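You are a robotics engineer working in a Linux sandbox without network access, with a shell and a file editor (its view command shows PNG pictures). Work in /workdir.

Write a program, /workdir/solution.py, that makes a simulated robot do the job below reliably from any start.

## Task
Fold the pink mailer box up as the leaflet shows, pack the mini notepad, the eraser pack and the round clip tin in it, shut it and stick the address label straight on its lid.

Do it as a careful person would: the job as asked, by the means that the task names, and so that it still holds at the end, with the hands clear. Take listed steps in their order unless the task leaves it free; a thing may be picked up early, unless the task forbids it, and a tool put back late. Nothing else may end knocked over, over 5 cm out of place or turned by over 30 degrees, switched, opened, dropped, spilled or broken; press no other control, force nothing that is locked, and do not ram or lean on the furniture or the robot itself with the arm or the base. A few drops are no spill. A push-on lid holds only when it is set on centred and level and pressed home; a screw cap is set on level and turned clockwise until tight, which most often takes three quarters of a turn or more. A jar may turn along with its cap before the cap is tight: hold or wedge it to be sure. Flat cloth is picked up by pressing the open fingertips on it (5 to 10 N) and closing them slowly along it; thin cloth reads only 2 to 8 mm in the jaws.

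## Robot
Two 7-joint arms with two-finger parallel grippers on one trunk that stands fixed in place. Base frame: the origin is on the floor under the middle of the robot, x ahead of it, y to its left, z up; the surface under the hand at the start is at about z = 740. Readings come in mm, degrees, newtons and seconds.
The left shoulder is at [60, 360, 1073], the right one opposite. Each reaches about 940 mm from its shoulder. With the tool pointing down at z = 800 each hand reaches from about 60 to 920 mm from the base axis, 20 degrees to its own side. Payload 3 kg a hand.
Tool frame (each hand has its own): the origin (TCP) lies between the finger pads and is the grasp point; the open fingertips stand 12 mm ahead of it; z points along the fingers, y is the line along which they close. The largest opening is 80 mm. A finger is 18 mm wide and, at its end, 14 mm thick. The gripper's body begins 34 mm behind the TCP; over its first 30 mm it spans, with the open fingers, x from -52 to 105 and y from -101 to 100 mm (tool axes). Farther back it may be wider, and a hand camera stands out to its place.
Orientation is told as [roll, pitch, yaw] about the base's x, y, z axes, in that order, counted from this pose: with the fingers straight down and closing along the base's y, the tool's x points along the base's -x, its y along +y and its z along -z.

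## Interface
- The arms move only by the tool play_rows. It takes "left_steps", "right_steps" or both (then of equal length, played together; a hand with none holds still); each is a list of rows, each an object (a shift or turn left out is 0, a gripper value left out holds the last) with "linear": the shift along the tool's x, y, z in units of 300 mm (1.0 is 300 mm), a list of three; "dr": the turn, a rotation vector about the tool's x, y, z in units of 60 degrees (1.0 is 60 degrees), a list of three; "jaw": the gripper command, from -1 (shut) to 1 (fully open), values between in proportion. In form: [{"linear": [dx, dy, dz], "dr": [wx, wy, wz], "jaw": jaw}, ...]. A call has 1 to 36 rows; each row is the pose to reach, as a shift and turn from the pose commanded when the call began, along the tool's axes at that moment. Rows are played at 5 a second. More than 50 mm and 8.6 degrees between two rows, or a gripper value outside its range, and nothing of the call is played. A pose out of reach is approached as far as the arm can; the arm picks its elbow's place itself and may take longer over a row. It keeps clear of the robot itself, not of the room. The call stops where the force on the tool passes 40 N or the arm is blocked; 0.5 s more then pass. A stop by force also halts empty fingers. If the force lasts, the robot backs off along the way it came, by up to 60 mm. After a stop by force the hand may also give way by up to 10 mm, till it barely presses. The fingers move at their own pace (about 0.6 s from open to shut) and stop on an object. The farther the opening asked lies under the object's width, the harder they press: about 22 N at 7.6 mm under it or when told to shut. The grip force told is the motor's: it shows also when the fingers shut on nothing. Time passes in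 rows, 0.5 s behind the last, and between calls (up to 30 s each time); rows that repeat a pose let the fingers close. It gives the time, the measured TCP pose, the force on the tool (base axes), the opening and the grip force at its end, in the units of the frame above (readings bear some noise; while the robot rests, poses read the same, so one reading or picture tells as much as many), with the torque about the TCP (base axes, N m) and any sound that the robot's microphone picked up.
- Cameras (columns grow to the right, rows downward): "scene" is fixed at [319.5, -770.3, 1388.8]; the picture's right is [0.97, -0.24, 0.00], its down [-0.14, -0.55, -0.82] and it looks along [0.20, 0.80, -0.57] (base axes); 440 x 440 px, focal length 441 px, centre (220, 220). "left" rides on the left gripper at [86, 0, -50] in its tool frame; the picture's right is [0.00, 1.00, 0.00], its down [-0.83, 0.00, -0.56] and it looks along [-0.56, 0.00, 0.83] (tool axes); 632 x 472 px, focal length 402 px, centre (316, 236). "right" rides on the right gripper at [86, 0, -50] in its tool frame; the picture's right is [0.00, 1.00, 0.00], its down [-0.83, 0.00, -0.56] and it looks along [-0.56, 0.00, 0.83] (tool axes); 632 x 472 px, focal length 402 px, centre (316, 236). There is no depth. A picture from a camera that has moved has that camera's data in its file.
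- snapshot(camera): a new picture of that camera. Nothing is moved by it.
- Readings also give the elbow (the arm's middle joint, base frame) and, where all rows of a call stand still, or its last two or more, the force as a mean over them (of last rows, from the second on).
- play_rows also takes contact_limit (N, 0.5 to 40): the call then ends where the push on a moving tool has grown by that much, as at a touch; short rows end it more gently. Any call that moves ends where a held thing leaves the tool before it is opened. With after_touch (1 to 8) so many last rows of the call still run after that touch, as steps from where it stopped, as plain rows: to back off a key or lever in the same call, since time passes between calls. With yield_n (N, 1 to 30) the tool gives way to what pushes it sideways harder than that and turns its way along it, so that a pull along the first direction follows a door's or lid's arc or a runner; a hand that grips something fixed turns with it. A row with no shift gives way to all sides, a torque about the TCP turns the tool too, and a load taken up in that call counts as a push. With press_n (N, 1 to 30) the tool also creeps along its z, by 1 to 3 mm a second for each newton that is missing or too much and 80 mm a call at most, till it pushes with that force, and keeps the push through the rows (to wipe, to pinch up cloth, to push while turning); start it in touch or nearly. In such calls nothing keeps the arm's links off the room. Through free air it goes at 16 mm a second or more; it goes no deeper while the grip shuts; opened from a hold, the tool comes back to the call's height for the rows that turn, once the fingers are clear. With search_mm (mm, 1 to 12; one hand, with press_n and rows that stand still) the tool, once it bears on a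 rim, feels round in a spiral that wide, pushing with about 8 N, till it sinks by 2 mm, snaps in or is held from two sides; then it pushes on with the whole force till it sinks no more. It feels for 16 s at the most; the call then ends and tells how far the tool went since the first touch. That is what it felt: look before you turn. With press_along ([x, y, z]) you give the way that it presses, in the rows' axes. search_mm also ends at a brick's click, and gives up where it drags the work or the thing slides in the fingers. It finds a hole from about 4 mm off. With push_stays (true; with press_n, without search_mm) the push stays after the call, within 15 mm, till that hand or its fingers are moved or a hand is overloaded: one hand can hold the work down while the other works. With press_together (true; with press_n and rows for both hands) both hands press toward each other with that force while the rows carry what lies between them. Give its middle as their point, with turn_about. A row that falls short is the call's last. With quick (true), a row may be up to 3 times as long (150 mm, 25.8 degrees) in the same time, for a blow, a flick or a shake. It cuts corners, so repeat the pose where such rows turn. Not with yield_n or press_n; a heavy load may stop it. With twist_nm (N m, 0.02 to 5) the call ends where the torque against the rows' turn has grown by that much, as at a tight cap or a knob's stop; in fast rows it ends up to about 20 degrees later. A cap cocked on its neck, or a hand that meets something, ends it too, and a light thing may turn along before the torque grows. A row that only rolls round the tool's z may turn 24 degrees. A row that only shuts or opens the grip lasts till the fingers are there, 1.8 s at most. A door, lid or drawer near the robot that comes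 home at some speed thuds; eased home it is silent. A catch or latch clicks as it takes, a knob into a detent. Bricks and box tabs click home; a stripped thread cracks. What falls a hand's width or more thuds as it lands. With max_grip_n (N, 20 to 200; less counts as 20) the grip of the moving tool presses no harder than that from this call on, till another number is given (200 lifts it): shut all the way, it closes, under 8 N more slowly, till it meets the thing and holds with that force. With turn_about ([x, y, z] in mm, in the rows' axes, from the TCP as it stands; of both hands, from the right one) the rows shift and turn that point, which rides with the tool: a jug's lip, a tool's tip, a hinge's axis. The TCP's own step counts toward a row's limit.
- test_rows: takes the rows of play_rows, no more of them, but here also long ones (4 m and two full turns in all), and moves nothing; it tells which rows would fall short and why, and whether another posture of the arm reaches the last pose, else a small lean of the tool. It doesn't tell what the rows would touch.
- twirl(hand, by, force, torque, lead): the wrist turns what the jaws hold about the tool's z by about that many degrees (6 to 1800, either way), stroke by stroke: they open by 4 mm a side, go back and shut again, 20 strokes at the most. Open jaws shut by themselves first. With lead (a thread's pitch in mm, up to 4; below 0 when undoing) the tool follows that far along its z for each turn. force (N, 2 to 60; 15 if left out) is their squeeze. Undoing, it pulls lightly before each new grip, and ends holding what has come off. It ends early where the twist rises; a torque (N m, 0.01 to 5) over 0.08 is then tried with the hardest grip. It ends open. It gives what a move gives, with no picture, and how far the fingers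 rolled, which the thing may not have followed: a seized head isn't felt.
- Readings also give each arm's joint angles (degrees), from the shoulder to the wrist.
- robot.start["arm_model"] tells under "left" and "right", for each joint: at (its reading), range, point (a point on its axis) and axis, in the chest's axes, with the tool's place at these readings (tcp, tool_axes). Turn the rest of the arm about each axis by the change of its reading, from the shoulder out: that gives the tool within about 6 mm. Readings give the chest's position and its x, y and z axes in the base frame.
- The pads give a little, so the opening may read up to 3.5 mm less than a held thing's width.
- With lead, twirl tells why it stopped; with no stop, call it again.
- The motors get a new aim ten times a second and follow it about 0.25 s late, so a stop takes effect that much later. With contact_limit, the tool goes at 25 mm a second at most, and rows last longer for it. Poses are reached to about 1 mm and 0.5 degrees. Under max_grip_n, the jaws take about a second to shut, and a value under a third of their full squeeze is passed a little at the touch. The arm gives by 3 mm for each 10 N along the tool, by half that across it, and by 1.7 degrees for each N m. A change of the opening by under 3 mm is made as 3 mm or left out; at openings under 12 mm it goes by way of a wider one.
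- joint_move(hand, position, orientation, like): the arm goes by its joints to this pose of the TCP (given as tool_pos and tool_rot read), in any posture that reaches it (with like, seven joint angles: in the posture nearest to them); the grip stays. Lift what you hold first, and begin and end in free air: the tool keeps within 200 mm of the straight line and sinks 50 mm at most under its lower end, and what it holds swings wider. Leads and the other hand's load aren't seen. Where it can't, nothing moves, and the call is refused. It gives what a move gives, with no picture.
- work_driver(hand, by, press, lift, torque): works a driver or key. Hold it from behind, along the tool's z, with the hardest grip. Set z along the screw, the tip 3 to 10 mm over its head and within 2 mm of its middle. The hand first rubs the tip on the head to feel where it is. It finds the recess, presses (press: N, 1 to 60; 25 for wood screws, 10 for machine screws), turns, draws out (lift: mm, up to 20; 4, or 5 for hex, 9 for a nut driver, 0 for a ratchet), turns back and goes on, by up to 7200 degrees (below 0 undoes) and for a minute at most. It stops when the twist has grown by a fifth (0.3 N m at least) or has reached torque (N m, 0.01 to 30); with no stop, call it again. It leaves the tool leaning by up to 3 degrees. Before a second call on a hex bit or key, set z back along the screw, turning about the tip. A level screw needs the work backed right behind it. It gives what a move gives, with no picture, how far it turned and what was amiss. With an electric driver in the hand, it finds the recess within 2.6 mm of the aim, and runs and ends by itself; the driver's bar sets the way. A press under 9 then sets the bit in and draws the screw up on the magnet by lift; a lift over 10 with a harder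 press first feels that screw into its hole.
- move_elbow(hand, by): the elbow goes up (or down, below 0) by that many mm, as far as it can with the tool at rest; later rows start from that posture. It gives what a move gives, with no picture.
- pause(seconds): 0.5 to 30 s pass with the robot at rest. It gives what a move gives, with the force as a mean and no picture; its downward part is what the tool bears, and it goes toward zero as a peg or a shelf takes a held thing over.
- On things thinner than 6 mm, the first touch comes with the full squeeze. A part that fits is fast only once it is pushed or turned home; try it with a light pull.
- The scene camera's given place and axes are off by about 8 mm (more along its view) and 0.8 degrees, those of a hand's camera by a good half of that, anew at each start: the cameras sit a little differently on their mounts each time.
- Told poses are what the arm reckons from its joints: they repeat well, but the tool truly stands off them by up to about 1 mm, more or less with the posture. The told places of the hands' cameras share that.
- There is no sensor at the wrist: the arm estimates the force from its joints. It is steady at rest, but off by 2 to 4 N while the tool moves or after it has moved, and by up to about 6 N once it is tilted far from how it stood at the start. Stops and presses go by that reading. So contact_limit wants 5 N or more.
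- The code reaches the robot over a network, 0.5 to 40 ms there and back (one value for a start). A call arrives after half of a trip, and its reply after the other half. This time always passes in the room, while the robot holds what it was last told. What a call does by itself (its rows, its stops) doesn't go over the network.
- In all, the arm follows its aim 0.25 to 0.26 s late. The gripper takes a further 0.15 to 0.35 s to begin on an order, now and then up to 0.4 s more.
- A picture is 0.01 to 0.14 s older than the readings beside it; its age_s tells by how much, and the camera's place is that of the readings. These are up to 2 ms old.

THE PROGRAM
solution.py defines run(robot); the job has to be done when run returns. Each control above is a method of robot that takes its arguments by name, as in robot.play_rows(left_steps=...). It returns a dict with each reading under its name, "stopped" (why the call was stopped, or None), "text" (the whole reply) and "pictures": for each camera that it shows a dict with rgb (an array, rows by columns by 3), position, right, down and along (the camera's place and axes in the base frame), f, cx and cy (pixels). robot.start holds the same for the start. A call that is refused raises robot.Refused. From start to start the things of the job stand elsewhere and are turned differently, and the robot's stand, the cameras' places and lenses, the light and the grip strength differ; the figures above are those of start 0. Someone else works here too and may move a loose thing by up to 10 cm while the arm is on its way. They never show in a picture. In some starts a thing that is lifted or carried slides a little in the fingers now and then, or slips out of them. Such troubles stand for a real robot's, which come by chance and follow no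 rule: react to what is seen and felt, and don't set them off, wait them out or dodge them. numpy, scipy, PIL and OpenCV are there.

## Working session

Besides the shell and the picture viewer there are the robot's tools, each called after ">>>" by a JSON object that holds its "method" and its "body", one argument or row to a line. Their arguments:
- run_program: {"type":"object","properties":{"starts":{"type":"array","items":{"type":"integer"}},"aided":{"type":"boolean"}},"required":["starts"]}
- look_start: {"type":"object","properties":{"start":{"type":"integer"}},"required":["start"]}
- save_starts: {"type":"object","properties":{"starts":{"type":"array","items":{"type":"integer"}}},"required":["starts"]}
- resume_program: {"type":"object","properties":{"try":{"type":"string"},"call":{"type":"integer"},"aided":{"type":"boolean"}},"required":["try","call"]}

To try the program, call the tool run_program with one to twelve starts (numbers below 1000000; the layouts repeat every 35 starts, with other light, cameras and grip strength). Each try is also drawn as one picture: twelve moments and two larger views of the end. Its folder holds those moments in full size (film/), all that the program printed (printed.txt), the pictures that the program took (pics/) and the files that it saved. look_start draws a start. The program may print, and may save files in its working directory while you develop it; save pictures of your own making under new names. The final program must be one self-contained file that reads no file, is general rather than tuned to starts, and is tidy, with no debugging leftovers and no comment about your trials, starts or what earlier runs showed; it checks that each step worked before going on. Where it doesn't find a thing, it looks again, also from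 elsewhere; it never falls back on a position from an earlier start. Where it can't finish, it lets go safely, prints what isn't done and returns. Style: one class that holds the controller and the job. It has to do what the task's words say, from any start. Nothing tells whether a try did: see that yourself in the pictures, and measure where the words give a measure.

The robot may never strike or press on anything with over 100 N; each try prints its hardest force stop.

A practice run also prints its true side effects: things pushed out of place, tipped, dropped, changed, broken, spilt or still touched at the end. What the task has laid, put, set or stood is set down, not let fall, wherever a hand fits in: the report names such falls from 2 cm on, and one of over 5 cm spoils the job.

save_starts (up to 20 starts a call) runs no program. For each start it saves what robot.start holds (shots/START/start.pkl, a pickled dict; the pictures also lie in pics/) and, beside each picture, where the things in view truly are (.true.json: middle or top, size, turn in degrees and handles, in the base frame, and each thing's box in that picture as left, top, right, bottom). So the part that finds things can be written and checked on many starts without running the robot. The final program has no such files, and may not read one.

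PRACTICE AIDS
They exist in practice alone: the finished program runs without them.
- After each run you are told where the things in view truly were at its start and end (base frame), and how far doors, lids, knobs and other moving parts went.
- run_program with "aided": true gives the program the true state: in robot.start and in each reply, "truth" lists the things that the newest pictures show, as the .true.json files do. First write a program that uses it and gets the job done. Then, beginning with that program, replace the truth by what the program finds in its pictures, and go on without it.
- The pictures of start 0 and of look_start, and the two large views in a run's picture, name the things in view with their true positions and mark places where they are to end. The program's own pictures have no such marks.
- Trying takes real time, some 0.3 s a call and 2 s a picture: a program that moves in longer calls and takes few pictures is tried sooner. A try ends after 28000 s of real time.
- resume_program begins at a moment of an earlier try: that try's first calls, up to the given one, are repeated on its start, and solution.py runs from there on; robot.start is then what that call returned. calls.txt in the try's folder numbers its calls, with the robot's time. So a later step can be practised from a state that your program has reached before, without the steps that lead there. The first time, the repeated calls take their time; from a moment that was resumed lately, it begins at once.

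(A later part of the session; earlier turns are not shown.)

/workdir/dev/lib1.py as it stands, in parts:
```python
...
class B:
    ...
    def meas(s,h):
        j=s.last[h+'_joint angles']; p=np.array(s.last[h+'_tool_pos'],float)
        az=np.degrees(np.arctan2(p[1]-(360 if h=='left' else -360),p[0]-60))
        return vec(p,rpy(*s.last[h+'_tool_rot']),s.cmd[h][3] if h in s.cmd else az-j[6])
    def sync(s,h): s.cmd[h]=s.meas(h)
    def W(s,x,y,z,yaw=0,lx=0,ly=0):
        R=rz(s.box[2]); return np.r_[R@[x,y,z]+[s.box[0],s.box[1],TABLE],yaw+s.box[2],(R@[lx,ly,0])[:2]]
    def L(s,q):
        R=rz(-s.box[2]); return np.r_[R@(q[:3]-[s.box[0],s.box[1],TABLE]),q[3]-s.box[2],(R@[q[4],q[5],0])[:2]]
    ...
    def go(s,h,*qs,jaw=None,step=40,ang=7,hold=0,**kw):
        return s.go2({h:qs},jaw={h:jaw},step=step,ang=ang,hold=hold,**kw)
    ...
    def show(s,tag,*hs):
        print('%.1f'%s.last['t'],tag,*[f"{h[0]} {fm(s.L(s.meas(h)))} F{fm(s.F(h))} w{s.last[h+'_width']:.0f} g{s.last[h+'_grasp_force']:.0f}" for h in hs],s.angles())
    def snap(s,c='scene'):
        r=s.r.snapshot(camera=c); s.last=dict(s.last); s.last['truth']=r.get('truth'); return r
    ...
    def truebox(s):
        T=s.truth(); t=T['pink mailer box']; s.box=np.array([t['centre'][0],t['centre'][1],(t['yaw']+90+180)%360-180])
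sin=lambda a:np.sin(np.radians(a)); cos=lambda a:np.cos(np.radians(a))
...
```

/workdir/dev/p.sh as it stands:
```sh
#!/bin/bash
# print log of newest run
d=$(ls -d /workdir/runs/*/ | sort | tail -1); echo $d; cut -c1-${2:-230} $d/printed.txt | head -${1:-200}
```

>>> {"method": "run_program", "body": {
  "starts": [0],
  "aided": true
}}

```text
start 0: the program ran to its end; ended at 50 s after 33 calls; force stops 0; side effects: order box is still touched; picture: runs/024_start0/film.png
truly, at the start (base frame, mm): pink mailer box middle [461.0, -8.0, 741.0], turned -100.0 degrees; mini notepad middle [459.0, 330.0, 748.0], turned -101.0 degrees; pink mailer box inside top [464.0, -9.0, 743.0], turned -100.0 degrees; eraser pack middle [623.0, 186.0, 748.0], turned -102.0 degrees; round clip tin middle [407.0, 236.0, 748.0], turned 23.0 degrees; address label middle [624.0, -355.0, 815.0], turned -104.0 degrees; pink mailer box right lid wing middle [619.0, -146.0, 741.0], turned to 0.0 degrees (shut 90.0, open 0.0); pink mailer box right back ear middle [528.0, -137.0, 741.0], turned to 0.0 degrees (shut 90.0, open 0.0); pink mailer box lid middle [638.0, -40.0, 741.0], turned to -0.0 degrees (shut 90.0, open 0.0); pink mailer box right outer wall middle [438.0, -134.0, 741.0], turned to -0.0 degrees (shut 90.0, open 0.0); pink mailer box back wall middle [550.0, -24.0, 741.0], turned to -0.0 degrees (shut 90.0, open 0.0); pink mailer box right wall top middle [431.0, -171.0, 741.0], turned to 0.0 degrees (shut 90.0, open 0.0); label feeder middle [666.0, -365.0, 777.0], turned -104.0 degrees; pink mailer box right inner wall middle [424.0, -208.0, 741.0], turned to 0.0 degrees (shut 90.0, open 0.0); pink mailer box tuck flap middle [722.0, -56.0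, 741.0], turned to -0.0 degrees (shut 90.0, open 0.0); pink mailer box right front ear middle [352.0, -105.0, 741.0], turned to -0.0 degrees (shut 90.0, open 0.0)
truly, at the end (base frame, mm): pink mailer box middle [460.0, -8.0, 741.0], turned -101.0 degrees; pink mailer box inside top [464.0, -9.0, 743.0], turned -101.0 degrees; eraser pack middle [623.0, 186.0, 748.0], turned -102.0 degrees; round clip tin middle [407.0, 236.0, 748.0], turned 23.0 degrees; address label middle [624.0, -355.0, 815.0], turned -104.0 degrees; pink mailer box front wall middle [371.0, 8.0, 742.0], turned to 0.2 degrees (shut 90.0, open 0.0); pink mailer box lid middle [637.0, -41.0, 742.0], turned to -1.1 degrees (shut 90.0, open 0.0); pink mailer box left front ear middle [393.0, 121.0, 742.0], turned to 0.0 degrees (shut 90.0, open 0.0); pink mailer box left outer wall middle [483.0, 117.0, 742.0], turned to 0.0 degrees (shut 90.0, open 0.0); pink mailer box right lid wing middle [617.0, -147.0, 742.0], turned to -0.1 degrees (shut 90.0, open 0.0); pink mailer box tuck flap middle [722.0, -57.0, 742.0], turned to 0.6 degrees (shut 90.0, open 0.0); pink mailer box back wall middle [549.0, -25.0, 742.0], turned to 0.7 degrees (shut 90.0, open 0.0); pink mailer box left wall top middle [490.0, 155.0, 742.0], turned to -0.0 degrees (shut 90.0, open 0.0); pink mailer box left back ear middle [569.0, 88.0, 742.0], turned to -0.0 degrees (shut 90.0, open 0.0); pink mailer box right back ear middle [527.0, -138.0, 742.0], turned to -0.0 degrees (shut 90.0, open 0.0); pink mailer box left lid wing middle [657.0, 64.0, 742.0], turned to -0.1 degrees (shut 90.0, open 0.0)
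truly, parts that move: pink mailer box right lid wing turns from 90 (shut) to 0 (open) degrees: 0 at the start, -0.1 to 0 on the way, -0.1 at the end; pink mailer box right back ear turns from 90 (shut) to 0 (open) degrees: 0 at the start, 0 to 0 on the way, -0 at the end; pink mailer box lid turns from 90 (shut) to 0 (open) degrees: -0 at the start, -1.1 to 13.2 on the way, -1.1 at the end; pink mailer box right outer wall turns from 90 (shut) to 0 (open) degrees: -0 at the start, -0 to -0 on the way, 0 at the end; pink mailer box back wall turns from 90 (shut) to 0 (open) degrees: -0 at the start, -0 to 10.2 on the way, 0.7 at the end; pink mailer box right wall top turns from 90 (shut) to 0 (open) degrees: 0 at the start, 0 to 0 on the way, -0 at the end; pink mailer box right inner wall turns from 90 (shut) to 0 (open) degrees: 0 at the start, 0 to 0 on the way, 0 at the end; pink mailer box tuck flap turns from 90 (shut) to 0 (open) degrees: -0 at the start, -0 to 6.6 on the way, 0.6 at the end
741],-11,0
22.1 rise [292.5  45.5] r [300 -34 47 180 0.3 -0.3] F[6.9 -1.0 0.4] w0 g17 l [-29.8 45 6.6 -0 -25.1 0] F[-3.5 4.1 22.6] w66 g0 bw=4 ld=8 tf=4 box[460 -8.0 741],-11,0
24.6 rise [279.5  87.7] r [286 -34 90 180 -0 0] F[4.0 0.9 1.8] w0 g18 l [-29.9 44 6.6 -0 -25.1 0] F[-3.2 3.7 22.3] w66 g0 bw=10 ld=13 tf=7 box[460 -8.0 741],-11,0
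25.6 t16 r [275 -34 109 180 0.3 0] F[-0.6 0 0] w0 g17 l [-29.9 44 6.6 -0 -25.1 0] F[-3.5 3.6 22.7] w66 g0 box[460 -8.0 741],-11,0
26.7 t22 r [249 -35 139 180 0 0] F[0 -0 -1.0] w0 g17 l [-29.9 44 6.6 -0 -25.1 0] F[-3.1 3.3 22.2] w66 g0 box[460 -8.0 741],-11,0
28.1 t30 r [205 -35 170 180 5.0 0] F[-1.0 1.3 -2.1] w0 g17 l [-29.8 45 6.6 -0 -25.1 0] F[-3.0 3.2 22.5] w66 g0 box[460 -8.0 741],-11,0
29.6 t40 r [140 -35 196 180 15.1 0] F[-1.1 1.8 0] w0 g17 l [-29.8 44 6.6 -0 -25.1 0] F[-3.4 3.6 22.4] w66 g0 box[460 -8.0 741],-11,0
30.9 t47 r [96 -35 200 180 25.4 0] F[-0.7 1.4 1.4] w0 g17 l [-29.8 44 6.6 -0 -25.1 0] F[-3.2 3.2 22.7] w66 g0 box[460 -8.0 741],-11,0
32.3 slide r [81 -35 161 180 25.5 0] F[-3.2 0 1.6] w0 g18 l [-29.8 44 6.6 -0 -25.1 0] F[-2.8 3.6 21.9] w66 g0 box[460 -8.0 741],-11,0
33.6 slide r [70 -35 115 180 25.4 0] F[-1.6 1.2 1.2] w0 g17 l [-29.7 44 6.6 -0 -25.1 0] F[-2.9 3.4 22.3] w66 g0 box[460 -8.0 741],-11,0
35.1 slide r [70 -35 66 180 25.4 0] F[-2.9 1.7 0.9] w0 g17 l [-29.7 44 6.6 -0 -25.1 0] F[-3.4 3.1 23.7] w66 g0 box[460 -8.0 741],-11,0
36.5 arc 95 r [59 -35 56 180 25.4 0] F[-2.1 1.5 0.9] w0 g18 l [-29.7 44 6.6 -0 -25.1 0] F[-2.9 2.9 22.3] w66 g0 box[460 -8.0 741],-11,0
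37.8 arc 105 r [49 -35 54 180 25.4 0] F[-2.6 1.7 -0] w0 g17 l [-29.7 44 6.6 -0 -25.1 0] F[-2.8 2.7 22.3] w66 g0 box[460 -8.0 741],-11,0
39.2 arc 115 r [39 -35 50 180 25.4 0] F[-0.7 0.4 0.6] w0 g17 l [-29.6 44 6.6 -0 -25.1 0] F[-2.8 3.0 22.4] w66 g0 box[460 -8.0 741],-11,0
40.5 arc 125 r [31 -35 46 180 25.4 0] F[-2.1 0.5 -0.3] w0 g18 l [-29.6 44 6.6 -0 -25.1 0] F[-2.7 2.7 22.3] w66 g0 box[460 -8.0 741],-11,0
41.6 arc 132 r [24.8 -35 41 180 25.4 0] F[-1.4 1.7 0] w0 g18 l [-29.6 44 6.6 -0 -25.1 0] F[-2.6 2.9 22.1] w66 g0 box[460 -8.0 741],-11,0
42.6 arc 136 r [21.9 -36 39 180 25.4 0] F[-1.6 1.3 0.9] w0 g18 l [-29.6 44 6.6 -0 -25.1 0] F[-2.6 2.8 22.3] w66 g0 box[460 -8.0 741],-11,0
47.1 held r [21.9 -36 39 180 25.4 0] F[-1.6 1.4 0.8] w0 g17 l [-29.6 44 6.6 -0 -25.1 0] F[-2.6 2.5 22.3] w66 g0 box[460 -8.0 741],-11,0
50.2 free r [177 -34 65 180 25.5 0] F[-1.8 1.0 1.2] w0 g17 l [-29.6 44 6.6 -0 -25.1 0] F[-3.2 3.1 23.7] w66 g0 box[460 -8.0 741],-11,0
```

```bash
cd /workdir; dev/p.sh 14 200; cat runs/024_start0/calls.txt | head -20; ls runs/024_start0/pics
```

```text
/workdir/runs/024_start0/
9.7 hold l [-29.2 45 6.6 0 -25.1 0] F[-2.0 3.2 22.1] w66 g0 box[461 -8.0 741],-10,0
12.7 table r [313 -35 0.6 180 -0 0] F[-3.1 -0.5 3.5] w0 g18 l [-29.2 45 6.6 0 -25.1 0] F[-1.9 3.1 21.5] w66 g0 box[461 -8.0 741],-10,0
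13.6 up r [313 -35 1.6 180 0 0] F[-1.5 1.3 -0.5] w0 g18 box[461 -8.0 741],-10,0
   | stopped in row 11 (right hand): the force on the tool changed by as much as was asked; the commanded pose now lies on the row's line, as far along as the tool got
16.3 edge r [306 -36 2.5 180 0 0] F[-0.8 1.6 0] w0 g17 l [-29.3 45 6.6 -0 -25.1 0] F[-2.1 3.1 21.9] w66 g0 box[460 -8.0 741],-10,0
17.4 press r [306 -37 2.8 180 -0.3 0] F[8.0 0.3 0.8] w0 g17 l [-29.5 45 6.6 -0.3 -25.1 0] F[-2.7 3.8 22.7] w66 g0 box[460 -8.0 741],-11,0
19.6 rise [296.4  16.3] r [305 -36 17.5 180 -0.3 0] F[6.7 -1.5 0.4] w0 g18 l [-29.7 45 6.6 -0 -25.1 0] F[-3.6 4.2 23.4] w66 g0 ld=3 box[460 -8.0 741],-11,0
22.1 rise [292.5  45.5] r [300 -34 47 180 0.3 -0.3] F[6.9 -1.0 0.4] w0 g17 l [-29.8 45 6.6 -0 -25.1 0] F[-3.5 4.1 22.6] w66 g0 bw=4 ld=8 tf=4 box[460 -8.0 741],-11,0
24.6 rise [279.5  87.7] r [286 -34 90 180 -0 0] F[4.0 0.9 1.8] w0 g18 l [-29.9 44 6.6 -0 -25.1 0] F[-3.2 3.7 22.3] w66 g0 bw=10 ld=13 tf=7 box[460 -8.0 741],-11,0
25.6 t16 r [275 -34 109 180 0.3 0] F[-0.6 0 0] w0 g17 l [-29.9 44 6.6 -0 -25.1 0] F[-3.5 3.6 22.7] w66 g0 box[460 -8.0 741],-11,0
26.7 t22 r [249 -35 139 180 0 0] F[0 -0 -1.0] w0 g17 l [-29.9 44 6.6 -0 -25.1 0] F[-3.1 3.3 22.2] w66 g0 box[460 -8.0 741],-11,0
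28.1 t30 r [205 -35 170 180 5.0 0] F[-1.0 1.3 -2.1] w0 g17 l [-29.8 45 6.6 -0 -25.1 0] F[-3.0 3.2 22.5] w66 g0 box[460 -8.0 741],-11,0
29.6 t40 r [140 -35 196 180 15.1 0] F[-1.1 1.8 0] w0 g17 l [-29.8 44 6.6 -0 -25.1 0] F[-3.4 3.6 22.4] w66 g0 box[460 -8.0 741],-11,0
30.9 t47 r [96 -35 200 180 25.4 0] F[-0.7 1.4 1.4] w0 g17 l [-29.8 44 6.6 -0 -25.1 0] F[-3.2 3.2 22.7] w66 g0 box[460 -8.0 741],-11,0
1 0.1 s snapshot
2 6.6 s play_rows
3 6.7 s snapshot
4 7.8 s play_rows
5 9.7 s play_rows
6 12.7 s play_rows
7 13.6 s play_rows
8 16.3 s play_rows
9 17.4 s play_rows
10 19.6 s play_rows
11 22.1 s play_rows
12 24.6 s play_rows
13 24.6 s snapshot
14 25.6 s play_rows
15 26.7 s play_rows
16 28.1 s play_rows
17 29.6 s play_rows
18 30.9 s play_rows
19 30.9 s snapshot
20 32.3 s play_rows
000_left.json
000_left.png
000_right.json
000_right.png
000_scene.json
000_scene.png
001_scene.json
001_scene.png
004_scene.json
004_scene.png
017_scene.json
017_scene.png
024_scene.json
024_scene.png
028_scene.json
028_scene.png
036_scene.json
036_scene.png
040_scene.json
040_scene.png
```

```bash
cd /workdir; cat dev/lib1.py > solution.py; cat >> solution.py <<'EOF'
def run(robot):
    b=B(robot); b.snap(); b.truebox(); W=b.W; h='right'; y=-35
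    P=dict(press_n=7,press_along=b.along(h,[-1,0,0]))
    def tip(t): return np.array([56.4+69*cos(t)+109.5*cos(1.92*t)+62*cos(2.32*t),1.5+69*sin(t)+109.5*sin(1.92*t)+62*sin(2.32*t)])
    for t0,t1,n in ((12,18,8),(18,24,8)):
        q=b.L(b.cmd[h]); b.go(h,*[W(q[0]+(tip(t)-tip(t0))[0],y,q[2]+.8*(tip(t)-tip(t0))[1],180) for t in np.linspace(t0,t1,n+1)[1:]],**P); b.sync(h); b.show('rise %s'%tip(t1),h,'left')
    def C(x,z,l): return W(x+1.5+9*cos(l),y,z-9*sin(l),180,l,0)
    b.snap()
    for t,d,l in ((32,22,5),(40,22,15),(47,22,25)):
        p=tip(t); b.go(h,C(p[0]+(5 if t>45 else -5),p[1]-d,l),step=15); b.show('t%d'%t,h,'left')
    b.snap()
    for x,z in ((74,166),(62,120),(62,70)):
        b.go(h,C(x,z,25),step=12); b.show('slide',h,'left')
    b.snap()
    for t in (95,105,115,125,132,136):
        r=b.go(h,C(56.4+58*cos(t),1.5+58*sin(t)+1,25),step=5,hold=1); b.show('arc %d'%t,h,'left')
        if r['stopped']: break
    b.snap(); b.last=robot.pause(seconds=4); b.show('held',h,'left')
    b.go(h,C(40,60,25),C(90,70,25),C(170,70,25),step=15); b.snap(); b.show('free',h,'left')
EOF
```

```text
(no output)
```

>>> {"method": "resume_program", "body": {
  "try": "024_start0",
  "call": 12,
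  "aided": true
}}

```text
start 0: the program ran to its end; ended at 52 s after 22 calls; force stops 0; side effects: order box is still touched; picture: runs/025_start0/film.png
truly, at the start (base frame, mm): pink mailer box middle [461.0, -8.0, 741.0], turned -100.0 degrees; mini notepad middle [459.0, 330.0, 748.0], turned -101.0 degrees; pink mailer box inside top [464.0, -9.0, 743.0], turned -100.0 degrees; eraser pack middle [623.0, 186.0, 748.0], turned -102.0 degrees; round clip tin middle [407.0, 236.0, 748.0], turned 23.0 degrees; address label middle [624.0, -355.0, 815.0], turned -104.0 degrees; pink mailer box right lid wing middle [619.0, -146.0, 741.0], turned to 0.0 degrees (shut 90.0, open 0.0); pink mailer box right back ear middle [528.0, -137.0, 741.0], turned to 0.0 degrees (shut 90.0, open 0.0); pink mailer box lid middle [638.0, -40.0, 741.0], turned to -0.0 degrees (shut 90.0, open 0.0); pink mailer box right outer wall middle [438.0, -134.0, 741.0], turned to -0.0 degrees (shut 90.0, open 0.0); pink mailer box back wall middle [550.0, -24.0, 741.0], turned to -0.0 degrees (shut 90.0, open 0.0); pink mailer box right wall top middle [431.0, -171.0, 741.0], turned to 0.0 degrees (shut 90.0, open 0.0); label feeder middle [666.0, -365.0, 777.0], turned -104.0 degrees; pink mailer box right inner wall middle [424.0, -208.0, 741.0], turned to 0.0 degrees (shut 90.0, open 0.0); pink mailer box tuck flap middle [722.0, -56.0, 741.0], turned to -0.0 degrees (shut 90.0, open 0.0); pink mailer box right front ear middle [352.0, -105.0, 741.0], turned to -0.0 degrees (shut 90.0, open 0.0)
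truly, at the end (base frame, mm): pink mailer box middle [459.0, -9.0, 741.0], turned -101.0 degrees; pink mailer box inside top [463.0, -10.0, 743.0], turned -101.0 degrees; eraser pack middle [623.0, 186.0, 748.0], turned -102.0 degrees; round clip tin middle [407.0, 236.0, 748.0], turned 23.0 degrees; address label middle [624.0, -355.0, 815.0], turned -104.0 degrees; pink mailer box front wall middle [370.0, 8.0, 742.0], turned to 0.2 degrees (shut 90.0, open 0.0); pink mailer box lid middle [636.0, -43.0, 742.0], turned to -1.0 degrees (shut 90.0, open 0.0); pink mailer box left front ear middle [393.0, 121.0, 742.0], turned to 0.0 degrees (shut 90.0, open 0.0); pink mailer box left outer wall middle [484.0, 117.0, 742.0], turned to 0.0 degrees (shut 90.0, open 0.0); pink mailer box right lid wing middle [616.0, -149.0, 742.0], turned to -0.1 degrees (shut 90.0, open 0.0); pink mailer box tuck flap middle [721.0, -59.0, 742.0], turned to 0.5 degrees (shut 90.0, open 0.0); pink mailer box back wall middle [549.0, -26.0, 742.0], turned to 0.6 degrees (shut 90.0, open 0.0); pink mailer box left wall top middle [491.0, 154.0, 742.0], turned to -0.0 degrees (shut 90.0, open 0.0); pink mailer box left back ear middle [569.0, 87.0, 742.0], turned to 0.0 degrees (shut 90.0, open 0.0); pink mailer box right back ear middle [525.0, -139.0, 742.0], turned to -0.0 degrees (shut 90.0, open 0.0); pink mailer box left lid wing middle [657.0, 63.0, 742.0], turned to -0.1 degrees (shut 90.0, open 0.0)
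truly, parts that move: pink mailer box right lid wing turns from 90 (shut) to 0 (open) degrees: 0 at the start, -0.1 to 0 on the way, -0.1 at the end; pink mailer box right back ear turns from 90 (shut) to 0 (open) degrees: 0 at the start, 0 to 0 on the way, -0 at the end; pink mailer box lid turns from 90 (shut) to 0 (open) degrees: -0 at the start, -1 to 13.2 on the way, -1 at the end; pink mailer box right outer wall turns from 90 (shut) to 0 (open) degrees: -0 at the start, -0 to -0 on the way, 0 at the end; pink mailer box back wall turns from 90 (shut) to 0 (open) degrees: -0 at the start, -0 to 10.2 on the way, 0.6 at the end; pink mailer box right wall top turns from 90 (shut) to 0 (open) degrees: 0 at the start, 0 to 0 on the way, -0 at the end; pink mailer box right inner wall turns from 90 (shut) to 0 (open) degrees: 0 at the start, 0 to 0 on the way, 0 at the end; pink mailer box tuck flap turns from 90 (shut) to 0 (open) degrees: -0 at the start, -0 to 6.6 on the way, 0.5 at the end
26.8 rise [258.4 126.2] r [250 -35 120 180 0 -0] F[-0.4 1.0 -0.9] w0 g17 l [-29.9 44 6.7 0.4 -25.0 -0] F[-3.7 3.4 22.1] w66 g0 box[459 -9.0 741],-11,0
28.9 rise [230.3 159.6] r [201 -35 146 180 0 -0] F[-1.2 0.7 0] w0 g17 l [-29.9 44 6.7 0.4 -25.0 -0] F[-3.6 2.8 22.3] w66 g0 box[459 -9.0 741],-11,0
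30.1 t32 r [189 -35 171 180 5.0 -0] F[-0.8 1.3 1.0] w0 g17 l [-29.9 44 6.7 0.4 -25.0 -0] F[-3.5 2.5 22.1] w66 g0 box[459 -9.0 741],-11,0
31.4 t40 r [136 -34 189 180 14.8 -0] F[-1.7 0.5 0.9] w0 g17 l [-29.9 44 6.7 0.5 -25.0 -0] F[-3.9 2.4 22.6] w66 g0 box[459 -9.0 741],-11,0
32.5 t47 r [96 -34 194 180 24.9 -0] F[-0.3 -0 0.3] w0 g17 l [-29.9 44 6.7 0.5 -25.1 -0] F[-3.9 2.6 22.7] w66 g0 box[459 -9.0 741],-11,0
33.7 slide r [83 -34 162 180 24.9 -0] F[-2.0 1.7 1.1] w0 g18 l [-29.9 44 6.7 0.5 -25.1 -0] F[-3.4 2.3 22.4] w66 g0 box[459 -9.0 741],-11,0
35.0 slide r [70 -34 116 180 24.9 -0] F[-1.9 1.4 0] w0 g17 l [-29.9 44 6.7 0.5 -25.1 -0] F[-3.8 2.8 23.0] w66 g0 box[459 -9.0 741],-11,0
36.5 slide r [71 -34 65 180 25.0 -0] F[-1.5 1.4 -0.5] w0 g17 l [-29.8 44 6.7 0.5 -25.1 -0] F[-3.5 2.9 22.3] w66 g0 box[459 -9.0 741],-11,0
37.9 arc 95 r [60 -34 56 180 24.9 -0] F[-2.6 1.6 -0] w0 g17 l [-29.8 44 6.7 0.5 -25.1 -0] F[-3.5 2.3 22.2] w66 g0 box[459 -9.0 741],-11,0
39.2 arc 105 r [51 -35 54 180 24.9 -0] F[-1.1 0 -0] w0 g17 l [-29.8 44 6.7 0.6 -25.1 -0.3] F[-3.5 2.4 22.2] w66 g0 box[459 -9.0 741],-11,0
40.6 arc 115 r [41 -35 51 180 24.9 -0] F[-2.1 1.3 0.6] w0 g17 l [-29.8 44 6.7 0.6 -25.1 -0.3] F[-3.6 2.5 22.4] w66 g0 box[459 -9.0 741],-11,0
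41.9 arc 125 r [33 -35 45 180 24.9 -0] F[-0 1.4 0.4] w0 g17 l [-29.8 44 6.7 0.6 -25.1 -0.3] F[-3.5 2.2 22.5] w66 g0 box[459 -9.0 741],-11,0
43.0 arc 132 r [26.9 -34 42 180 24.9 -0] F[-2.6 0.8 -1.5] w0 g17 l [-29.8 44 6.7 0.6 -25.1 -0.3] F[-3.4 2.1 22.1] w66 g0 box[459 -9.0 741],-11,0
44.0 arc 136 r [23.8 -34 38 180 24.9 -0] F[-1.7 1.5 -0.8] w0 g17 l [-29.5 43 6.6 0.6 -25.1 -0.3] F[-3.2 2.0 22.1] w66 g0 box[459 -9.0 741],-11,0
48.5 held r [23.9 -34 38 180 24.9 -0] F[-1.8 1.6 -0.8] w0 g17 l [-29.4 43 6.6 0.6 -25.1 -0.3] F[-3.2 1.8 22.1] w66 g0 box[459 -9.0 741],-11,0
51.7 free r [179 -34 65 180 25.0 -0] F[-1.6 -0 0] w0 g17 l [-29.4 43 6.6 0.7 -25.1 -0.3] F[-3.6 2.1 22.8] w66 g0 box[459 -9.0 741],-11,0
```

```bash
cd /workdir; cat dev/lib1.py > solution.py; cat >> solution.py <<'EOF'
def run(robot):
    b=B(robot); b.snap(); b.truebox(); W=b.W; h='right'; y=-10
    b.go(h,W(315,y,10,183),jaw=50,hold=3)
    b.go(h,W(315,y,-2,183),step=1,contact_limit=5); b.show('table',h,'left')
    z=b.L(b.meas(h))[2]+.2
    b.go(h,W(315,y,z,183),hold=1); b.show('up',h)
    b.go(h,W(300,y,z,183),step=1,contact_limit=5); b.show('edge',h,'left')
    P=dict(press_n=8,press_along=b.along(h,[-1,0,0]))
    def pr(qs,**k):
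        b.go(h,*qs,press_n=8,press_along=b.along(h,[-1,0,0]),**k); b.sync(h)
    q=b.L(b.cmd[h]); pr([W(q[0],y,z,183)],hold=2); b.show('press',h,'left')
    q=b.L(b.cmd[h]); pr([W(q[0]-1.5,y,q[2]+28,183)],step=2.5); b.show('rise',h)
    q=b.L(b.cmd[h]); pr([W(q[0],y+.6,q[2]-39*sin(10),183,0,-10)],ang=2.5); b.show('roll',h)
    q=b.L(b.cmd[h]); pr([W(q[0],y+.6,q[2],177,0,-10)],ang=2); b.show('swap',h)
    def tip(t): return np.array([56.4+69*cos(t)+109.5*cos(1.92*t)+62*cos(2.32*t),1.5+69*sin(t)+109.5*sin(1.92*t)+62*sin(2.32*t)])
    for t0,t1,n in ((4,10,8),(10,16,8)):
        q=b.L(b.cmd[h]); pr([W(q[0]+(tip(t)-tip(t0))[0],y,q[2]+(tip(t)-tip(t0))[1],177,0,-10) for t in np.linspace(t0,t1,n+1)[1:]]); b.show('rise %s'%tip(t1),h,'left')
    def C(x,z,l,y=-35): return W(x+1.5+9*cos(l),y,z-9*sin(l),180,l,0)
    b.snap()
    for t,d,l,yy in ((24,22,0,-10),(32,22,5,-10),(40,22,15,-10),(47,22,25,-10)):
        p=tip(t); b.go(h,C(p[0]+(5 if t>45 else -5),p[1]-d,l,yy),step=15); b.show('t%d'%t,h,'left')
    b.snap()
    for x,z in ((74,166),(62,120),(62,70)):
        b.go(h,C(x,z,25),step=12); b.show('slide',h,'left')
    b.snap()
    for t in (95,105,115,125,132,136):
        r=b.go(h,C(56.4+58*cos(t),1.5+58*sin(t)+1,25),step=5,hold=1); b.show('arc %d'%t,h,'left')
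        if r['stopped']: break
    b.snap(); b.last=robot.pause(seconds=4); b.show('held',h,'left')
    b.go(h,C(40,60,25),C(90,70,25),C(170,70,25),step=15); b.snap(); b.show('free',h,'left')
EOF
```

```text
(no output)
```

>>> {"method": "resume_program", "body": {
  "try": "024_start0",
  "call": 5,
  "aided": true
}}

```text
start 0: the program ran to its end; ended at 54 s after 31 calls; force stops 0; side effects: order box is still touched; picture: runs/026_start0/film.png
truly, at the start (base frame, mm): pink mailer box middle [461.0, -8.0, 741.0], turned -100.0 degrees; mini notepad middle [459.0, 330.0, 748.0], turned -101.0 degrees; pink mailer box inside top [464.0, -9.0, 743.0], turned -100.0 degrees; eraser pack middle [623.0, 186.0, 748.0], turned -102.0 degrees; round clip tin middle [407.0, 236.0, 748.0], turned 23.0 degrees; address label middle [624.0, -355.0, 815.0], turned -104.0 degrees; pink mailer box right lid wing middle [619.0, -146.0, 741.0], turned to 0.0 degrees (shut 90.0, open 0.0); pink mailer box right back ear middle [528.0, -137.0, 741.0], turned to 0.0 degrees (shut 90.0, open 0.0); pink mailer box lid middle [638.0, -40.0, 741.0], turned to -0.0 degrees (shut 90.0, open 0.0); pink mailer box right outer wall middle [438.0, -134.0, 741.0], turned to -0.0 degrees (shut 90.0, open 0.0); pink mailer box back wall middle [550.0, -24.0, 741.0], turned to -0.0 degrees (shut 90.0, open 0.0); pink mailer box right wall top middle [431.0, -171.0, 741.0], turned to 0.0 degrees (shut 90.0, open 0.0); label feeder middle [666.0, -365.0, 777.0], turned -104.0 degrees; pink mailer box right inner wall middle [424.0, -208.0, 741.0], turned to 0.0 degrees (shut 90.0, open 0.0); pink mailer box tuck flap middle [722.0, -56.0, 741.0], turned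 to -0.0 degrees (shut 90.0, open 0.0); pink mailer box right front ear middle [352.0, -105.0, 741.0], turned to -0.0 degrees (shut 90.0, open 0.0)
truly, at the end (base frame, mm): pink mailer box middle [460.0, -8.0, 741.0], turned -100.0 degrees; pink mailer box inside top [464.0, -9.0, 743.0], turned -100.0 degrees; eraser pack middle [623.0, 186.0, 748.0], turned -102.0 degrees; round clip tin middle [407.0, 236.0, 748.0], turned 23.0 degrees; address label middle [624.0, -355.0, 815.0], turned -104.0 degrees; pink mailer box lid middle [632.0, -40.0, 766.0], turned to 26.3 degrees (shut 90.0, open 0.0); pink mailer box front wall middle [371.0, 8.0, 742.0], turned to 0.0 degrees (shut 90.0, open 0.0); pink mailer box tuck flap middle [707.0, -53.0, 804.0], turned to 0.7 degrees (shut 90.0, open 0.0); pink mailer box left front ear middle [393.0, 121.0, 742.0], turned to 0.0 degrees (shut 90.0, open 0.0); pink mailer box left outer wall middle [483.0, 118.0, 742.0], turned to 0.0 degrees (shut 90.0, open 0.0); pink mailer box right lid wing middle [613.0, -145.0, 766.0], turned to -0.0 degrees (shut 90.0, open 0.0); pink mailer box back wall middle [550.0, -25.0, 742.0], turned to 0.0 degrees (shut 90.0, open 0.0); pink mailer box left wall top middle [490.0, 155.0, 742.0], turned to -0.0 degrees (shut 90.0, open 0.0); pink mailer box left back ear middle [569.0, 89.0, 742.0], turned to 0.0 degrees (shut 90.0, open 0.0); pink mailer box right back ear middle [528.0, -138.0, 742.0], turned to -0.0 degrees (shut 90.0, open 0.0); pink mailer box left lid wing middle [651.0, 66.0, 766.0], turned to 0.0 degrees (shut 90.0, open 0.0)
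truly, parts that move: pink mailer box right lid wing turns from 90 (shut) to 0 (open) degrees: 0 at the start, 0 to 0 on the way, -0 at the end; pink mailer box right back ear turns from 90 (shut) to 0 (open) degrees: 0 at the start, 0 to 0 on the way, -0 at the end; pink mailer box lid turns from 90 (shut) to 0 (open) degrees: -0 at the start, -0 to 70.5 on the way, 26.3 at the end; pink mailer box right outer wall turns from 90 (shut) to 0 (open) degrees: -0 at the start, -0 to -0 on the way, 0 at the end; pink mailer box back wall turns from 90 (shut) to 0 (open) degrees: -0 at the start, -0 to 15.9 on the way, 0 at the end; pink mailer box right wall top turns from 90 (shut) to 0 (open) degrees: 0 at the start, 0 to 0 on the way, -0 at the end; pink mailer box right inner wall turns from 90 (shut) to 0 (open) degrees: 0 at the start, 0 to 0 on the way, 0 at the end; pink mailer box tuck flap turns from 90 (shut) to 0 (open) degrees: -0 at the start, -0 to 7.4 on the way, 0.7 at the end
0,0
26.7 rise [284.7  73.9] r [295 -9.8 66 177 0.4 -9.9] F[7.7 -2.2 -0] w50 g1 l [-29.8 44 6.6 -0 -25.0 0] F[-3.3 3.9 22.4] w66 g0 bw=8 ld=11 tf=5 box[460 -8.0 741],-10,0
28.8 rise [266.3 113.9] r [278 -9.0 104 177 0.3 -9.9] F[1.5 -2.4 0] w50 g1 l [-29.8 44 6.6 0 -25.1 0] F[-3.2 3.4 22.3] w66 g0 bw=14 ld=16 tf=6 box[460 -8.0 741],-10,0
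30.2 t24 r [235 -9.1 139 180 -0.3 -0.4] F[1.5 0.9 1.4] w49 g0 l [-29.7 44 6.6 0 -25.1 0] F[-3.0 2.4 22.2] w66 g0 bw=8 ld=43 tf=7 box[460 -8.0 741],-10,0
31.5 t32 r [188 -8.8 171 180 4.9 0] F[0.3 2.1 -0] w50 g0 l [-29.7 44 6.6 0 -25.1 0] F[-2.8 3.3 22.0] w66 g0 bw=16 ld=53 tf=6 box[460 -8.0 741],-10,0
32.9 t40 r [136 -8.7 190 180 14.7 -0.3] F[0 1.7 -0] w50 g0 l [-29.6 44 6.6 0 -25.1 0] F[-3.3 3.0 22.7] w66 g0 bw=16 ld=70 tf=6 box[460 -8.0 741],-10,0
34.7 t47 r [97 -8.5 194 180 25.0 -0] F[-2.7 1.4 0.6] w50 g0 l [-29.6 44 6.6 0 -25.1 0] F[-3.2 3.3 23.0] w66 g0 ld=26 box[460 -8.0 741],-10,0
36.1 slide r [83 -34 162 180 25.0 -0] F[-2.1 1.5 1.2] w50 g0 l [-29.5 44 6.6 0 -25.1 0] F[-3.0 3.3 22.6] w66 g0 ld=26 box[460 -8.0 741],-10,0
37.4 slide r [70 -32 116 180 25.0 -0] F[-3.5 0.6 1.1] w50 g0 l [-29.5 44 6.6 0 -25.1 0] F[-3.0 3.1 22.8] w66 g0 ld=26 box[460 -8.0 741],-10,0
39.0 slide r [71 -33 66 180 25.0 -0] F[-1.5 -0.4 0] w50 g0 l [-29.5 44 6.6 0 -25.1 0] F[-2.6 2.6 22.2] w66 g0 ld=26 box[460 -8.0 741],-10,0
40.3 arc 95 r [61 -32 56 180 25.0 -0] F[-2.0 0.6 -0.4] w50 g0 l [-29.5 44 6.6 0 -25.1 0] F[-2.7 2.9 22.3] w66 g0 ld=26 box[460 -8.0 741],-10,0
41.7 arc 105 r [50 -33 54 180 25.0 -0] F[-0.8 2.3 -0.3] w50 g0 l [-29.5 44 6.6 0 -25.1 0] F[-2.5 2.6 21.8] w66 g0 ld=26 box[460 -8.0 741],-10,0
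43.0 arc 115 r [41 -32 50 180 25.0 -0] F[-2.5 0.9 -0.6] w50 g0 l [-29.5 44 6.6 0 -25.1 0] F[-2.6 2.8 22.2] w66 g0 ld=26 box[460 -8.0 741],-10,0
44.3 arc 125 r [32 -33 45 180 25.0 -0] F[-1.7 1.1 0.3] w50 g0 l [-29.5 44 6.6 0 -25.1 0] F[-2.7 2.9 22.6] w66 g0 ld=26 box[460 -8.0 741],-10,0
45.5 arc 132 r [26.4 -33 41 180 25.0 -0] F[-1.5 0.3 -1.8] w50 g0 l [-29.5 44 6.6 0 -25.1 0] F[-2.5 2.8 22.3] w66 g0 ld=26 box[460 -8.0 741],-10,0
46.4 arc 136 r [23.6 -32 39 180 25.0 -0] F[-1.9 0 -1.8] w50 g0 l [-29.5 44 6.6 0 -25.1 0] F[-2.6 2.7 22.2] w66 g0 ld=26 box[460 -8.0 741],-10,0
51.0 held r [23.7 -32 39 180 25.0 -0] F[-2.0 0 -1.9] w50 g0 l [-29.5 44 6.6 0 -25.1 0] F[-2.6 2.5 22.2] w66 g0 ld=26 box[460 -8.0 741],-10,0
54.1 free r [179 -34 66 180 25.1 -0] F[-1.6 0.4 0] w50 g0 l [-29.4 44 6.6 0 -25.1 0] F[-2.5 2.4 22.3] w66 g0 ld=26 box[460 -8.0 741],-10,0
```

```bash
cd /workdir; cat dev/lib1.py > solution.py; cat >> solution.py <<'EOF'
def run(robot):
    b=B(robot); b.snap(); b.truebox(); W=b.W; h='right'; y=-10
    b.go(h,W(315,y,10,183),jaw=50,hold=3)
    b.go(h,W(315,y,-2,183),step=1,contact_limit=5); b.show('table',h,'left')
    z=b.L(b.meas(h))[2]+.2
    b.go(h,W(315,y,z,183),hold=1); b.show('up',h)
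    b.go(h,W(300,y,z,183),step=1,contact_limit=5); b.show('edge',h,'left')
    def pr(qs,**k):
        b.go(h,*qs,press_n=7,press_along=b.along(h,[-1,0,0]),**k); b.sync(h)
    q=b.L(b.cmd[h]); pr([W(q[0],y,z,183)],hold=2); b.show('press',h,'left')
    q=b.L(b.cmd[h]); x0=q[0]; pr([W(q[0]-1.5,y,q[2]+28,183)],step=2.5); b.show('rise',h)
    q=b.L(b.cmd[h]); pr([W(q[0],y+.6,q[2]-39*sin(12),183,0,-12)],ang=2.5); b.show('roll',h)
    q=b.L(b.cmd[h]); pr([W(q[0],y+.6,q[2],177,0,-12)],ang=2); b.show('swap',h)
    q=b.L(b.cmd[h]); pr([W(q[0]-4,y,q[2]+22,177,0,-12)],step=4); b.show('rise',h)
    q=b.L(b.cmd[h]); f0=12; R=239
    def A(f,yaw=177,lx=0,ly=-12,dz=0,dr=0): return W(q[0]+(R+dr)*cos(f)-R*cos(f0),y,q[2]+(R+dr)*sin(f)-R*sin(f0)+dz,yaw,lx,ly)
    for fs in (((16,.3),(20,.8)),((25,1.3),(30,2)),((36,2.5),(43,2.5)),((50,2.5),(57,2.5))):
        b.go(h,*[A(f,dr=d) for f,d in fs],step=10); b.show('f%d'%fs[-1][0],h)
    def C(x,z,l,y=-35): return W(x+1.5+9*cos(l),y,z-9*sin(l),180,l,0)
    b.snap()
    for f,l in ((70,5),(85,15),(100,25)):
        b.go(h,C(56.4+R*cos(f)+(5 if f>90 else 0),R*sin(f)-20,l,-20),step=15,jaw=0); b.show('f%d'%f,h,'left')
    b.snap()
    for x,z in ((35,150),(45,100),(50,60)):
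        b.go(h,C(x,z,25),step=12); b.show('slide',h,'left')
    b.snap()
    for t in (105,115,125,132,136):
        r=b.go(h,C(56.4+58*cos(t),1.5+58*sin(t)+1,25),step=5,hold=1); b.show('arc %d'%t,h,'left')
        if r['stopped']: break
    b.snap(); b.last=robot.pause(seconds=4); b.show('held',h,'left')
    b.go(h,C(40,60,25),C(90,70,25),C(170,70,25),step=15); b.snap(); b.show('free',h,'left')
EOF
```

```text
(no output)
```

>>> {"method": "resume_program", "body": {
  "try": "024_start0",
  "call": 5,
  "aided": true
}}

```text
start 0: the program ran to its end; ended at 57 s after 32 calls; force stops 1, the hardest at 40 N; side effects: order box is still touched; picture: runs/027_start0/film.png
truly, at the start (base frame, mm): pink mailer box middle [461.0, -8.0, 741.0], turned -100.0 degrees; mini notepad middle [459.0, 330.0, 748.0], turned -101.0 degrees; pink mailer box inside top [464.0, -9.0, 743.0], turned -100.0 degrees; eraser pack middle [623.0, 186.0, 748.0], turned -102.0 degrees; round clip tin middle [407.0, 236.0, 748.0], turned 23.0 degrees; address label middle [624.0, -355.0, 815.0], turned -104.0 degrees; pink mailer box right lid wing middle [619.0, -146.0, 741.0], turned to 0.0 degrees (shut 90.0, open 0.0); pink mailer box right back ear middle [528.0, -137.0, 741.0], turned to 0.0 degrees (shut 90.0, open 0.0); pink mailer box lid middle [638.0, -40.0, 741.0], turned to -0.0 degrees (shut 90.0, open 0.0); pink mailer box right outer wall middle [438.0, -134.0, 741.0], turned to -0.0 degrees (shut 90.0, open 0.0); pink mailer box back wall middle [550.0, -24.0, 741.0], turned to -0.0 degrees (shut 90.0, open 0.0); pink mailer box right wall top middle [431.0, -171.0, 741.0], turned to 0.0 degrees (shut 90.0, open 0.0); label feeder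 middle [666.0, -365.0, 777.0], turned -104.0 degrees; pink mailer box right inner wall middle [424.0, -208.0, 741.0], turned to 0.0 degrees (shut 90.0, open 0.0); pink mailer box tuck flap middle [722.0, -56.0, 741.0], turned to -0.0 degrees (shut 90.0, open 0.0); pink mailer box right front ear middle [352.0, -105.0, 741.0], turned to -0.0 degrees (shut 90.0, open 0.0)
truly, at the end (base frame, mm): pink mailer box middle [418.0, 2.0, 741.0], turned -106.0 degrees; pink mailer box inside top [422.0, 1.0, 743.0], turned -106.0 degrees; eraser pack middle [623.0, 186.0, 748.0], turned -102.0 degrees; round clip tin middle [407.0, 236.0, 748.0], turned 23.0 degrees; address label middle [624.0, -355.0, 815.0], turned -104.0 degrees; pink mailer box left outer wall middle [454.0, 125.0, 742.0], turned to 0.0 degrees (shut 90.0, open 0.0); pink mailer box back wall middle [498.0, -21.0, 764.0], turned to 41.2 degrees (shut 90.0, open 0.0); pink mailer box lid middle [548.0, -35.0, 835.0], turned to 20.2 degrees (shut 90.0, open 0.0); pink mailer box front wall middle [331.0, 27.0, 742.0], turned to 0.7 degrees (shut 90.0, open 0.0); pink mailer box left back ear middle [529.0, 90.0, 763.0], turned to 0.0 degrees (shut 90.0, open 0.0); pink mailer box tuck flap middle [588.0, -46.0, 910.0], turned to -1.1 degrees (shut 90.0, open 0.0); pink mailer box left front ear middle [364.0, 138.0, 742.0], turned to 0.3 degrees (shut 90.0, open 0.0); pink mailer box left wall top middle [464.0, 162.0, 742.0], turned to -0.0 degrees (shut 90.0, open 0.0); pink mailer box right lid wing middle [518.0, -138.0, 835.0], turned to -0.0 degrees (shut 90.0, open 0.0); pink mailer box left lid wing middle [578.0, 68.0, 835.0], turned to 0.0 degrees (shut 90.0, open 0.0); pink mailer box left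 inner wall middle [475.0, 197.0, 742.0], turned to -0.0 degrees (shut 90.0, open 0.0)
truly, parts that move: pink mailer box right lid wing turns from 90 (shut) to 0 (open) degrees: 0 at the start, 0 to 0 on the way, -0 at the end; pink mailer box right back ear turns from 90 (shut) to 0 (open) degrees: 0 at the start, 0 to 0 on the way, -0 at the end; pink mailer box lid turns from 90 (shut) to 0 (open) degrees: -0 at the start, -0 to 41.7 on the way, 20.2 at the end; pink mailer box right outer wall turns from 90 (shut) to 0 (open) degrees: -0 at the start, -0 to 0.1 on the way, 0 at the end; pink mailer box back wall turns from 90 (shut) to 0 (open) degrees: -0 at the start, -0 to 84.3 on the way, 41.2 at the end; pink mailer box right wall top turns from 90 (shut) to 0 (open) degrees: 0 at the start, 0 to 0 on the way, 0 at the end; pink mailer box right inner wall turns from 90 (shut) to 0 (open) degrees: 0 at the start, 0 to 0 on the way, 0 at the end; pink mailer box tuck flap turns from 90 (shut) to 0 (open) degrees: -0 at the start, -1.2 to 6.8 on the way, -1.1 at the end
d=8 tf=3 box[460 -8.0 741],-10,0
28.1 f20 r [291 -9.6 76 177 0 -11.7] F[3.7 -0 -0.8] w50 g1 bw=11 ld=12 tf=5 box[460 -8.0 741],-10,0
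29.8 f30 r [273 -8.6 113 176 0.3 -11.8] F[1.3 1.1 -1.2] w50 g1 bw=18 ld=15 tf=6 box[460 -8.0 741],-10,0
31.5 f43 r [242 -7.8 158 176 0 -11.8] F[-0 0.9 -0.3] w50 g0 bw=31 ld=15 tf=6 box[460 -8.0 741],-10,0
33.2 f57 r [197 -7.6 196 176 0 -11.7] F[0 0.8 -0.5] w50 g0 bw=46 ld=14 tf=6 box[460 -8.0 741],-10,0
34.6 f70 r [146 -15.8 206 180 5.1 0] F[1.1 4.6 3.6] w0 g17 l [-29.9 44 6.9 0 -25.1 0] F[-2.1 1.7 21.5] w66 g0 bw=53 ld=21 tf=7 box[460 -8.0 741],-10,0
36.1 f85 r [86 -16.4 216 179 15.3 0] F[-1.4 1.9 -0] w0 g17 l [-29.9 44 6.9 0 -25.1 0] F[-3.1 2.9 23.2] w66 g0 bw=66 ld=26 tf=3 box[460 -8.0 741],-10,0
37.7 f100 r [27.7 -15.9 212 179 25.1 0] F[-1.6 1.8 0] w0 g17 l [-29.8 44 6.9 -0 -25.1 0] F[-2.7 2.7 22.5] w66 g0 bw=82 ld=25 tf=3 box[460 -8.0 741],-10,0
39.5 slide r [42 -31 146 179 25.4 -0] F[-1.5 0.8 1.2] w0 g18 l [-29.7 44 6.9 -0 -25.1 0] F[-2.7 2.5 22.7] w66 g0 bw=75 ld=42 box[460 -8.0 741],-10,0
41.1 slide r [53 -32 96 179 25.4 -0] F[-0.5 1.0 3.0] w0 g17 l [-29.6 44 6.9 -0 -25.1 0] F[-2.1 2.2 21.9] w66 g0 bw=84 ld=38 box[460 -8.0 741],-10,0
   | stopped in row 3 (left hand): the force on the tool passed its limit at 40 N (the readings are from after the stop); the commanded pose is now the measured one
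42.2 slide r [54 -32 85 179 25.6 -0] F[-1.4 0.8 0.6] w0 g17 l [-29.5 44 7.3 0 -24.9 0] F[0.7 -0.3 2.5] w66 g0 bw=72 ld=27 box[429 0 742],-13,0
44.3 arc 105 r [52 -35 56 180 25.1 0] F[-1.2 0.5 1.3] w0 g17 l [-29.8 44 7.2 0 -25.0 0] F[0.6 -0 2.9] w66 g0 bw=73 ld=29 box[428 0 741],-14,0
45.7 arc 115 r [43 -35 53 180 25.1 0] F[-0 -0.5 -0.8] w0 g17 l [-29.9 45 7.2 0 -24.9 0] F[0 0 2.7] w66 g0 bw=78 ld=29 box[428 0 741],-14,0
47.0 arc 125 r [34 -35 47 180 25.1 0] F[0.6 0 1.6] w0 g17 l [-30 44 7.2 0 -24.9 0] F[-0.5 -0.6 2.6] w66 g0 bw=82 ld=28 box[424 1.0 741],-15,0
48.1 arc 132 r [28.0 -35 43 180 25.1 0] F[-1.1 0.6 0.4] w0 g17 l [-29.9 45 7.2 0 -24.9 0] F[-0 -0 2.7] w66 g0 bw=83 ld=27 box[420 2.0 741],-15,0
49.1 arc 136 r [24.8 -35 40 180 25.1 0] F[-0.7 -0.8 0] w0 g17 l [-30.0 44 7.2 0 -24.9 0] F[-0 -0.4 2.6] w66 g0 bw=84 ld=28 box[418 2.0 741],-16,0
53.6 held r [24.9 -35 40 180 25.1 0] F[-0.9 -0.5 0] w0 g17 l [-30 44 7.2 0 -24.9 0] F[-0.4 -0.3 2.7] w66 g0 bw=84 ld=28 box[418 2.0 741],-16,0
56.8 free r [180 -35 67 180 25.1 0] F[-2.6 2.1 -0.7] w0 g17 l [-29.9 44 7.2 -0 -24.9 0] F[0 -0.6 2.9] w66 g0 bw=41 ld=20 box[418 2.0 741],-16,0
```

```bash
cd /workdir; ls runs/027_start0/pics runs/027_start0/film; cat dev/mont.py; cat runs/027_start0/calls.txt | tr '\n' ';'
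```

```text
runs/027_start0/film:
00_0s.png
01_7s.png
02_15s.png
03_22s.png
04_28s.png
05_33s.png
06_38s.png
07_42s.png
08_48s.png
09_49s.png
10_57s.png
11_57s.png

runs/027_start0/pics:
007_scene.json
007_scene.png
025_scene.json
025_scene.png
029_scene.json
029_scene.png
033_scene.json
033_scene.png
040_scene.json
040_scene.png
044_scene.json
044_scene.png
import sys,cv2,numpy as np
# mont.py out cols scale [rot] files...
out,cols,sc=sys.argv[1],int(sys.argv[2]),float(sys.argv[3]); fs=sys.argv[4:]
rot=False
if fs[0]=='rot': rot=True; fs=fs[1:]
ims=[]
for f in fs:
    im=cv2.imread(f)
    if rot and 'scene' not in f and 'film' not in f: im=im[::-1,::-1]
    im=cv2.resize(np.ascontiguousarray(im),None,fx=sc,fy=sc,interpolation=cv2.INTER_CUBIC if sc>1 else cv2.INTER_AREA)
    cv2.putText(im,f.split('/')[-1][:-4],(4,16),0,0.5,(0,255,255),1)
    ims.append(im)
H=max(i.shape[0] for i in ims);W=max(i.shape[1] for i in ims)
ims=[cv2.copyMakeBorder(i,0,H-i.shape[0],0,W-i.shape[1],0) for i in ims]
while len(ims)%cols: ims.append(np.zeros_like(ims[0]))
cv2.imwrite(out,np.vstack([np.hstack(ims[i:i+cols]) for i in range(0,len(ims),cols)]))
1 0.1 s snapshot;2 6.6 s play_rows;3 6.7 s snapshot;4 7.8 s play_rows;5 9.7 s play_rows;6 9.7 s snapshot;7 11.1 s play_rows;8 14.2 s play_rows;9 15.2 s play_rows;10 17.9 s play_rows;11 19.0 s play_rows;12 21.9 s play_rows;13 23.7 s play_rows;14 25.0 s play_rows;15 26.7 s play_rows;16 28.1 s play_rows;17 29.8 s play_rows;18 31.5 s play_rows;19 33.2 s play_rows;20 33.3 s snapshot;21 34.6 s play_rows;22 36.1 s play_rows;23 37.7 s play_rows;24 37.7 s snapshot;25 39.5 s play_rows;26 41.1 s play_rows;27 42.2 s play_rows;28 42.2 s snapshot;29 44.3 s play_rows;30 45.7 s play_rows;31 47.0 s play_rows;32 48.1 s play_rows;33 49.1 s play_rows;34 49.1 s snapshot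;35 53.6 s pause;36 56.8 s play_rows;37 56.8 s snapshot;
```

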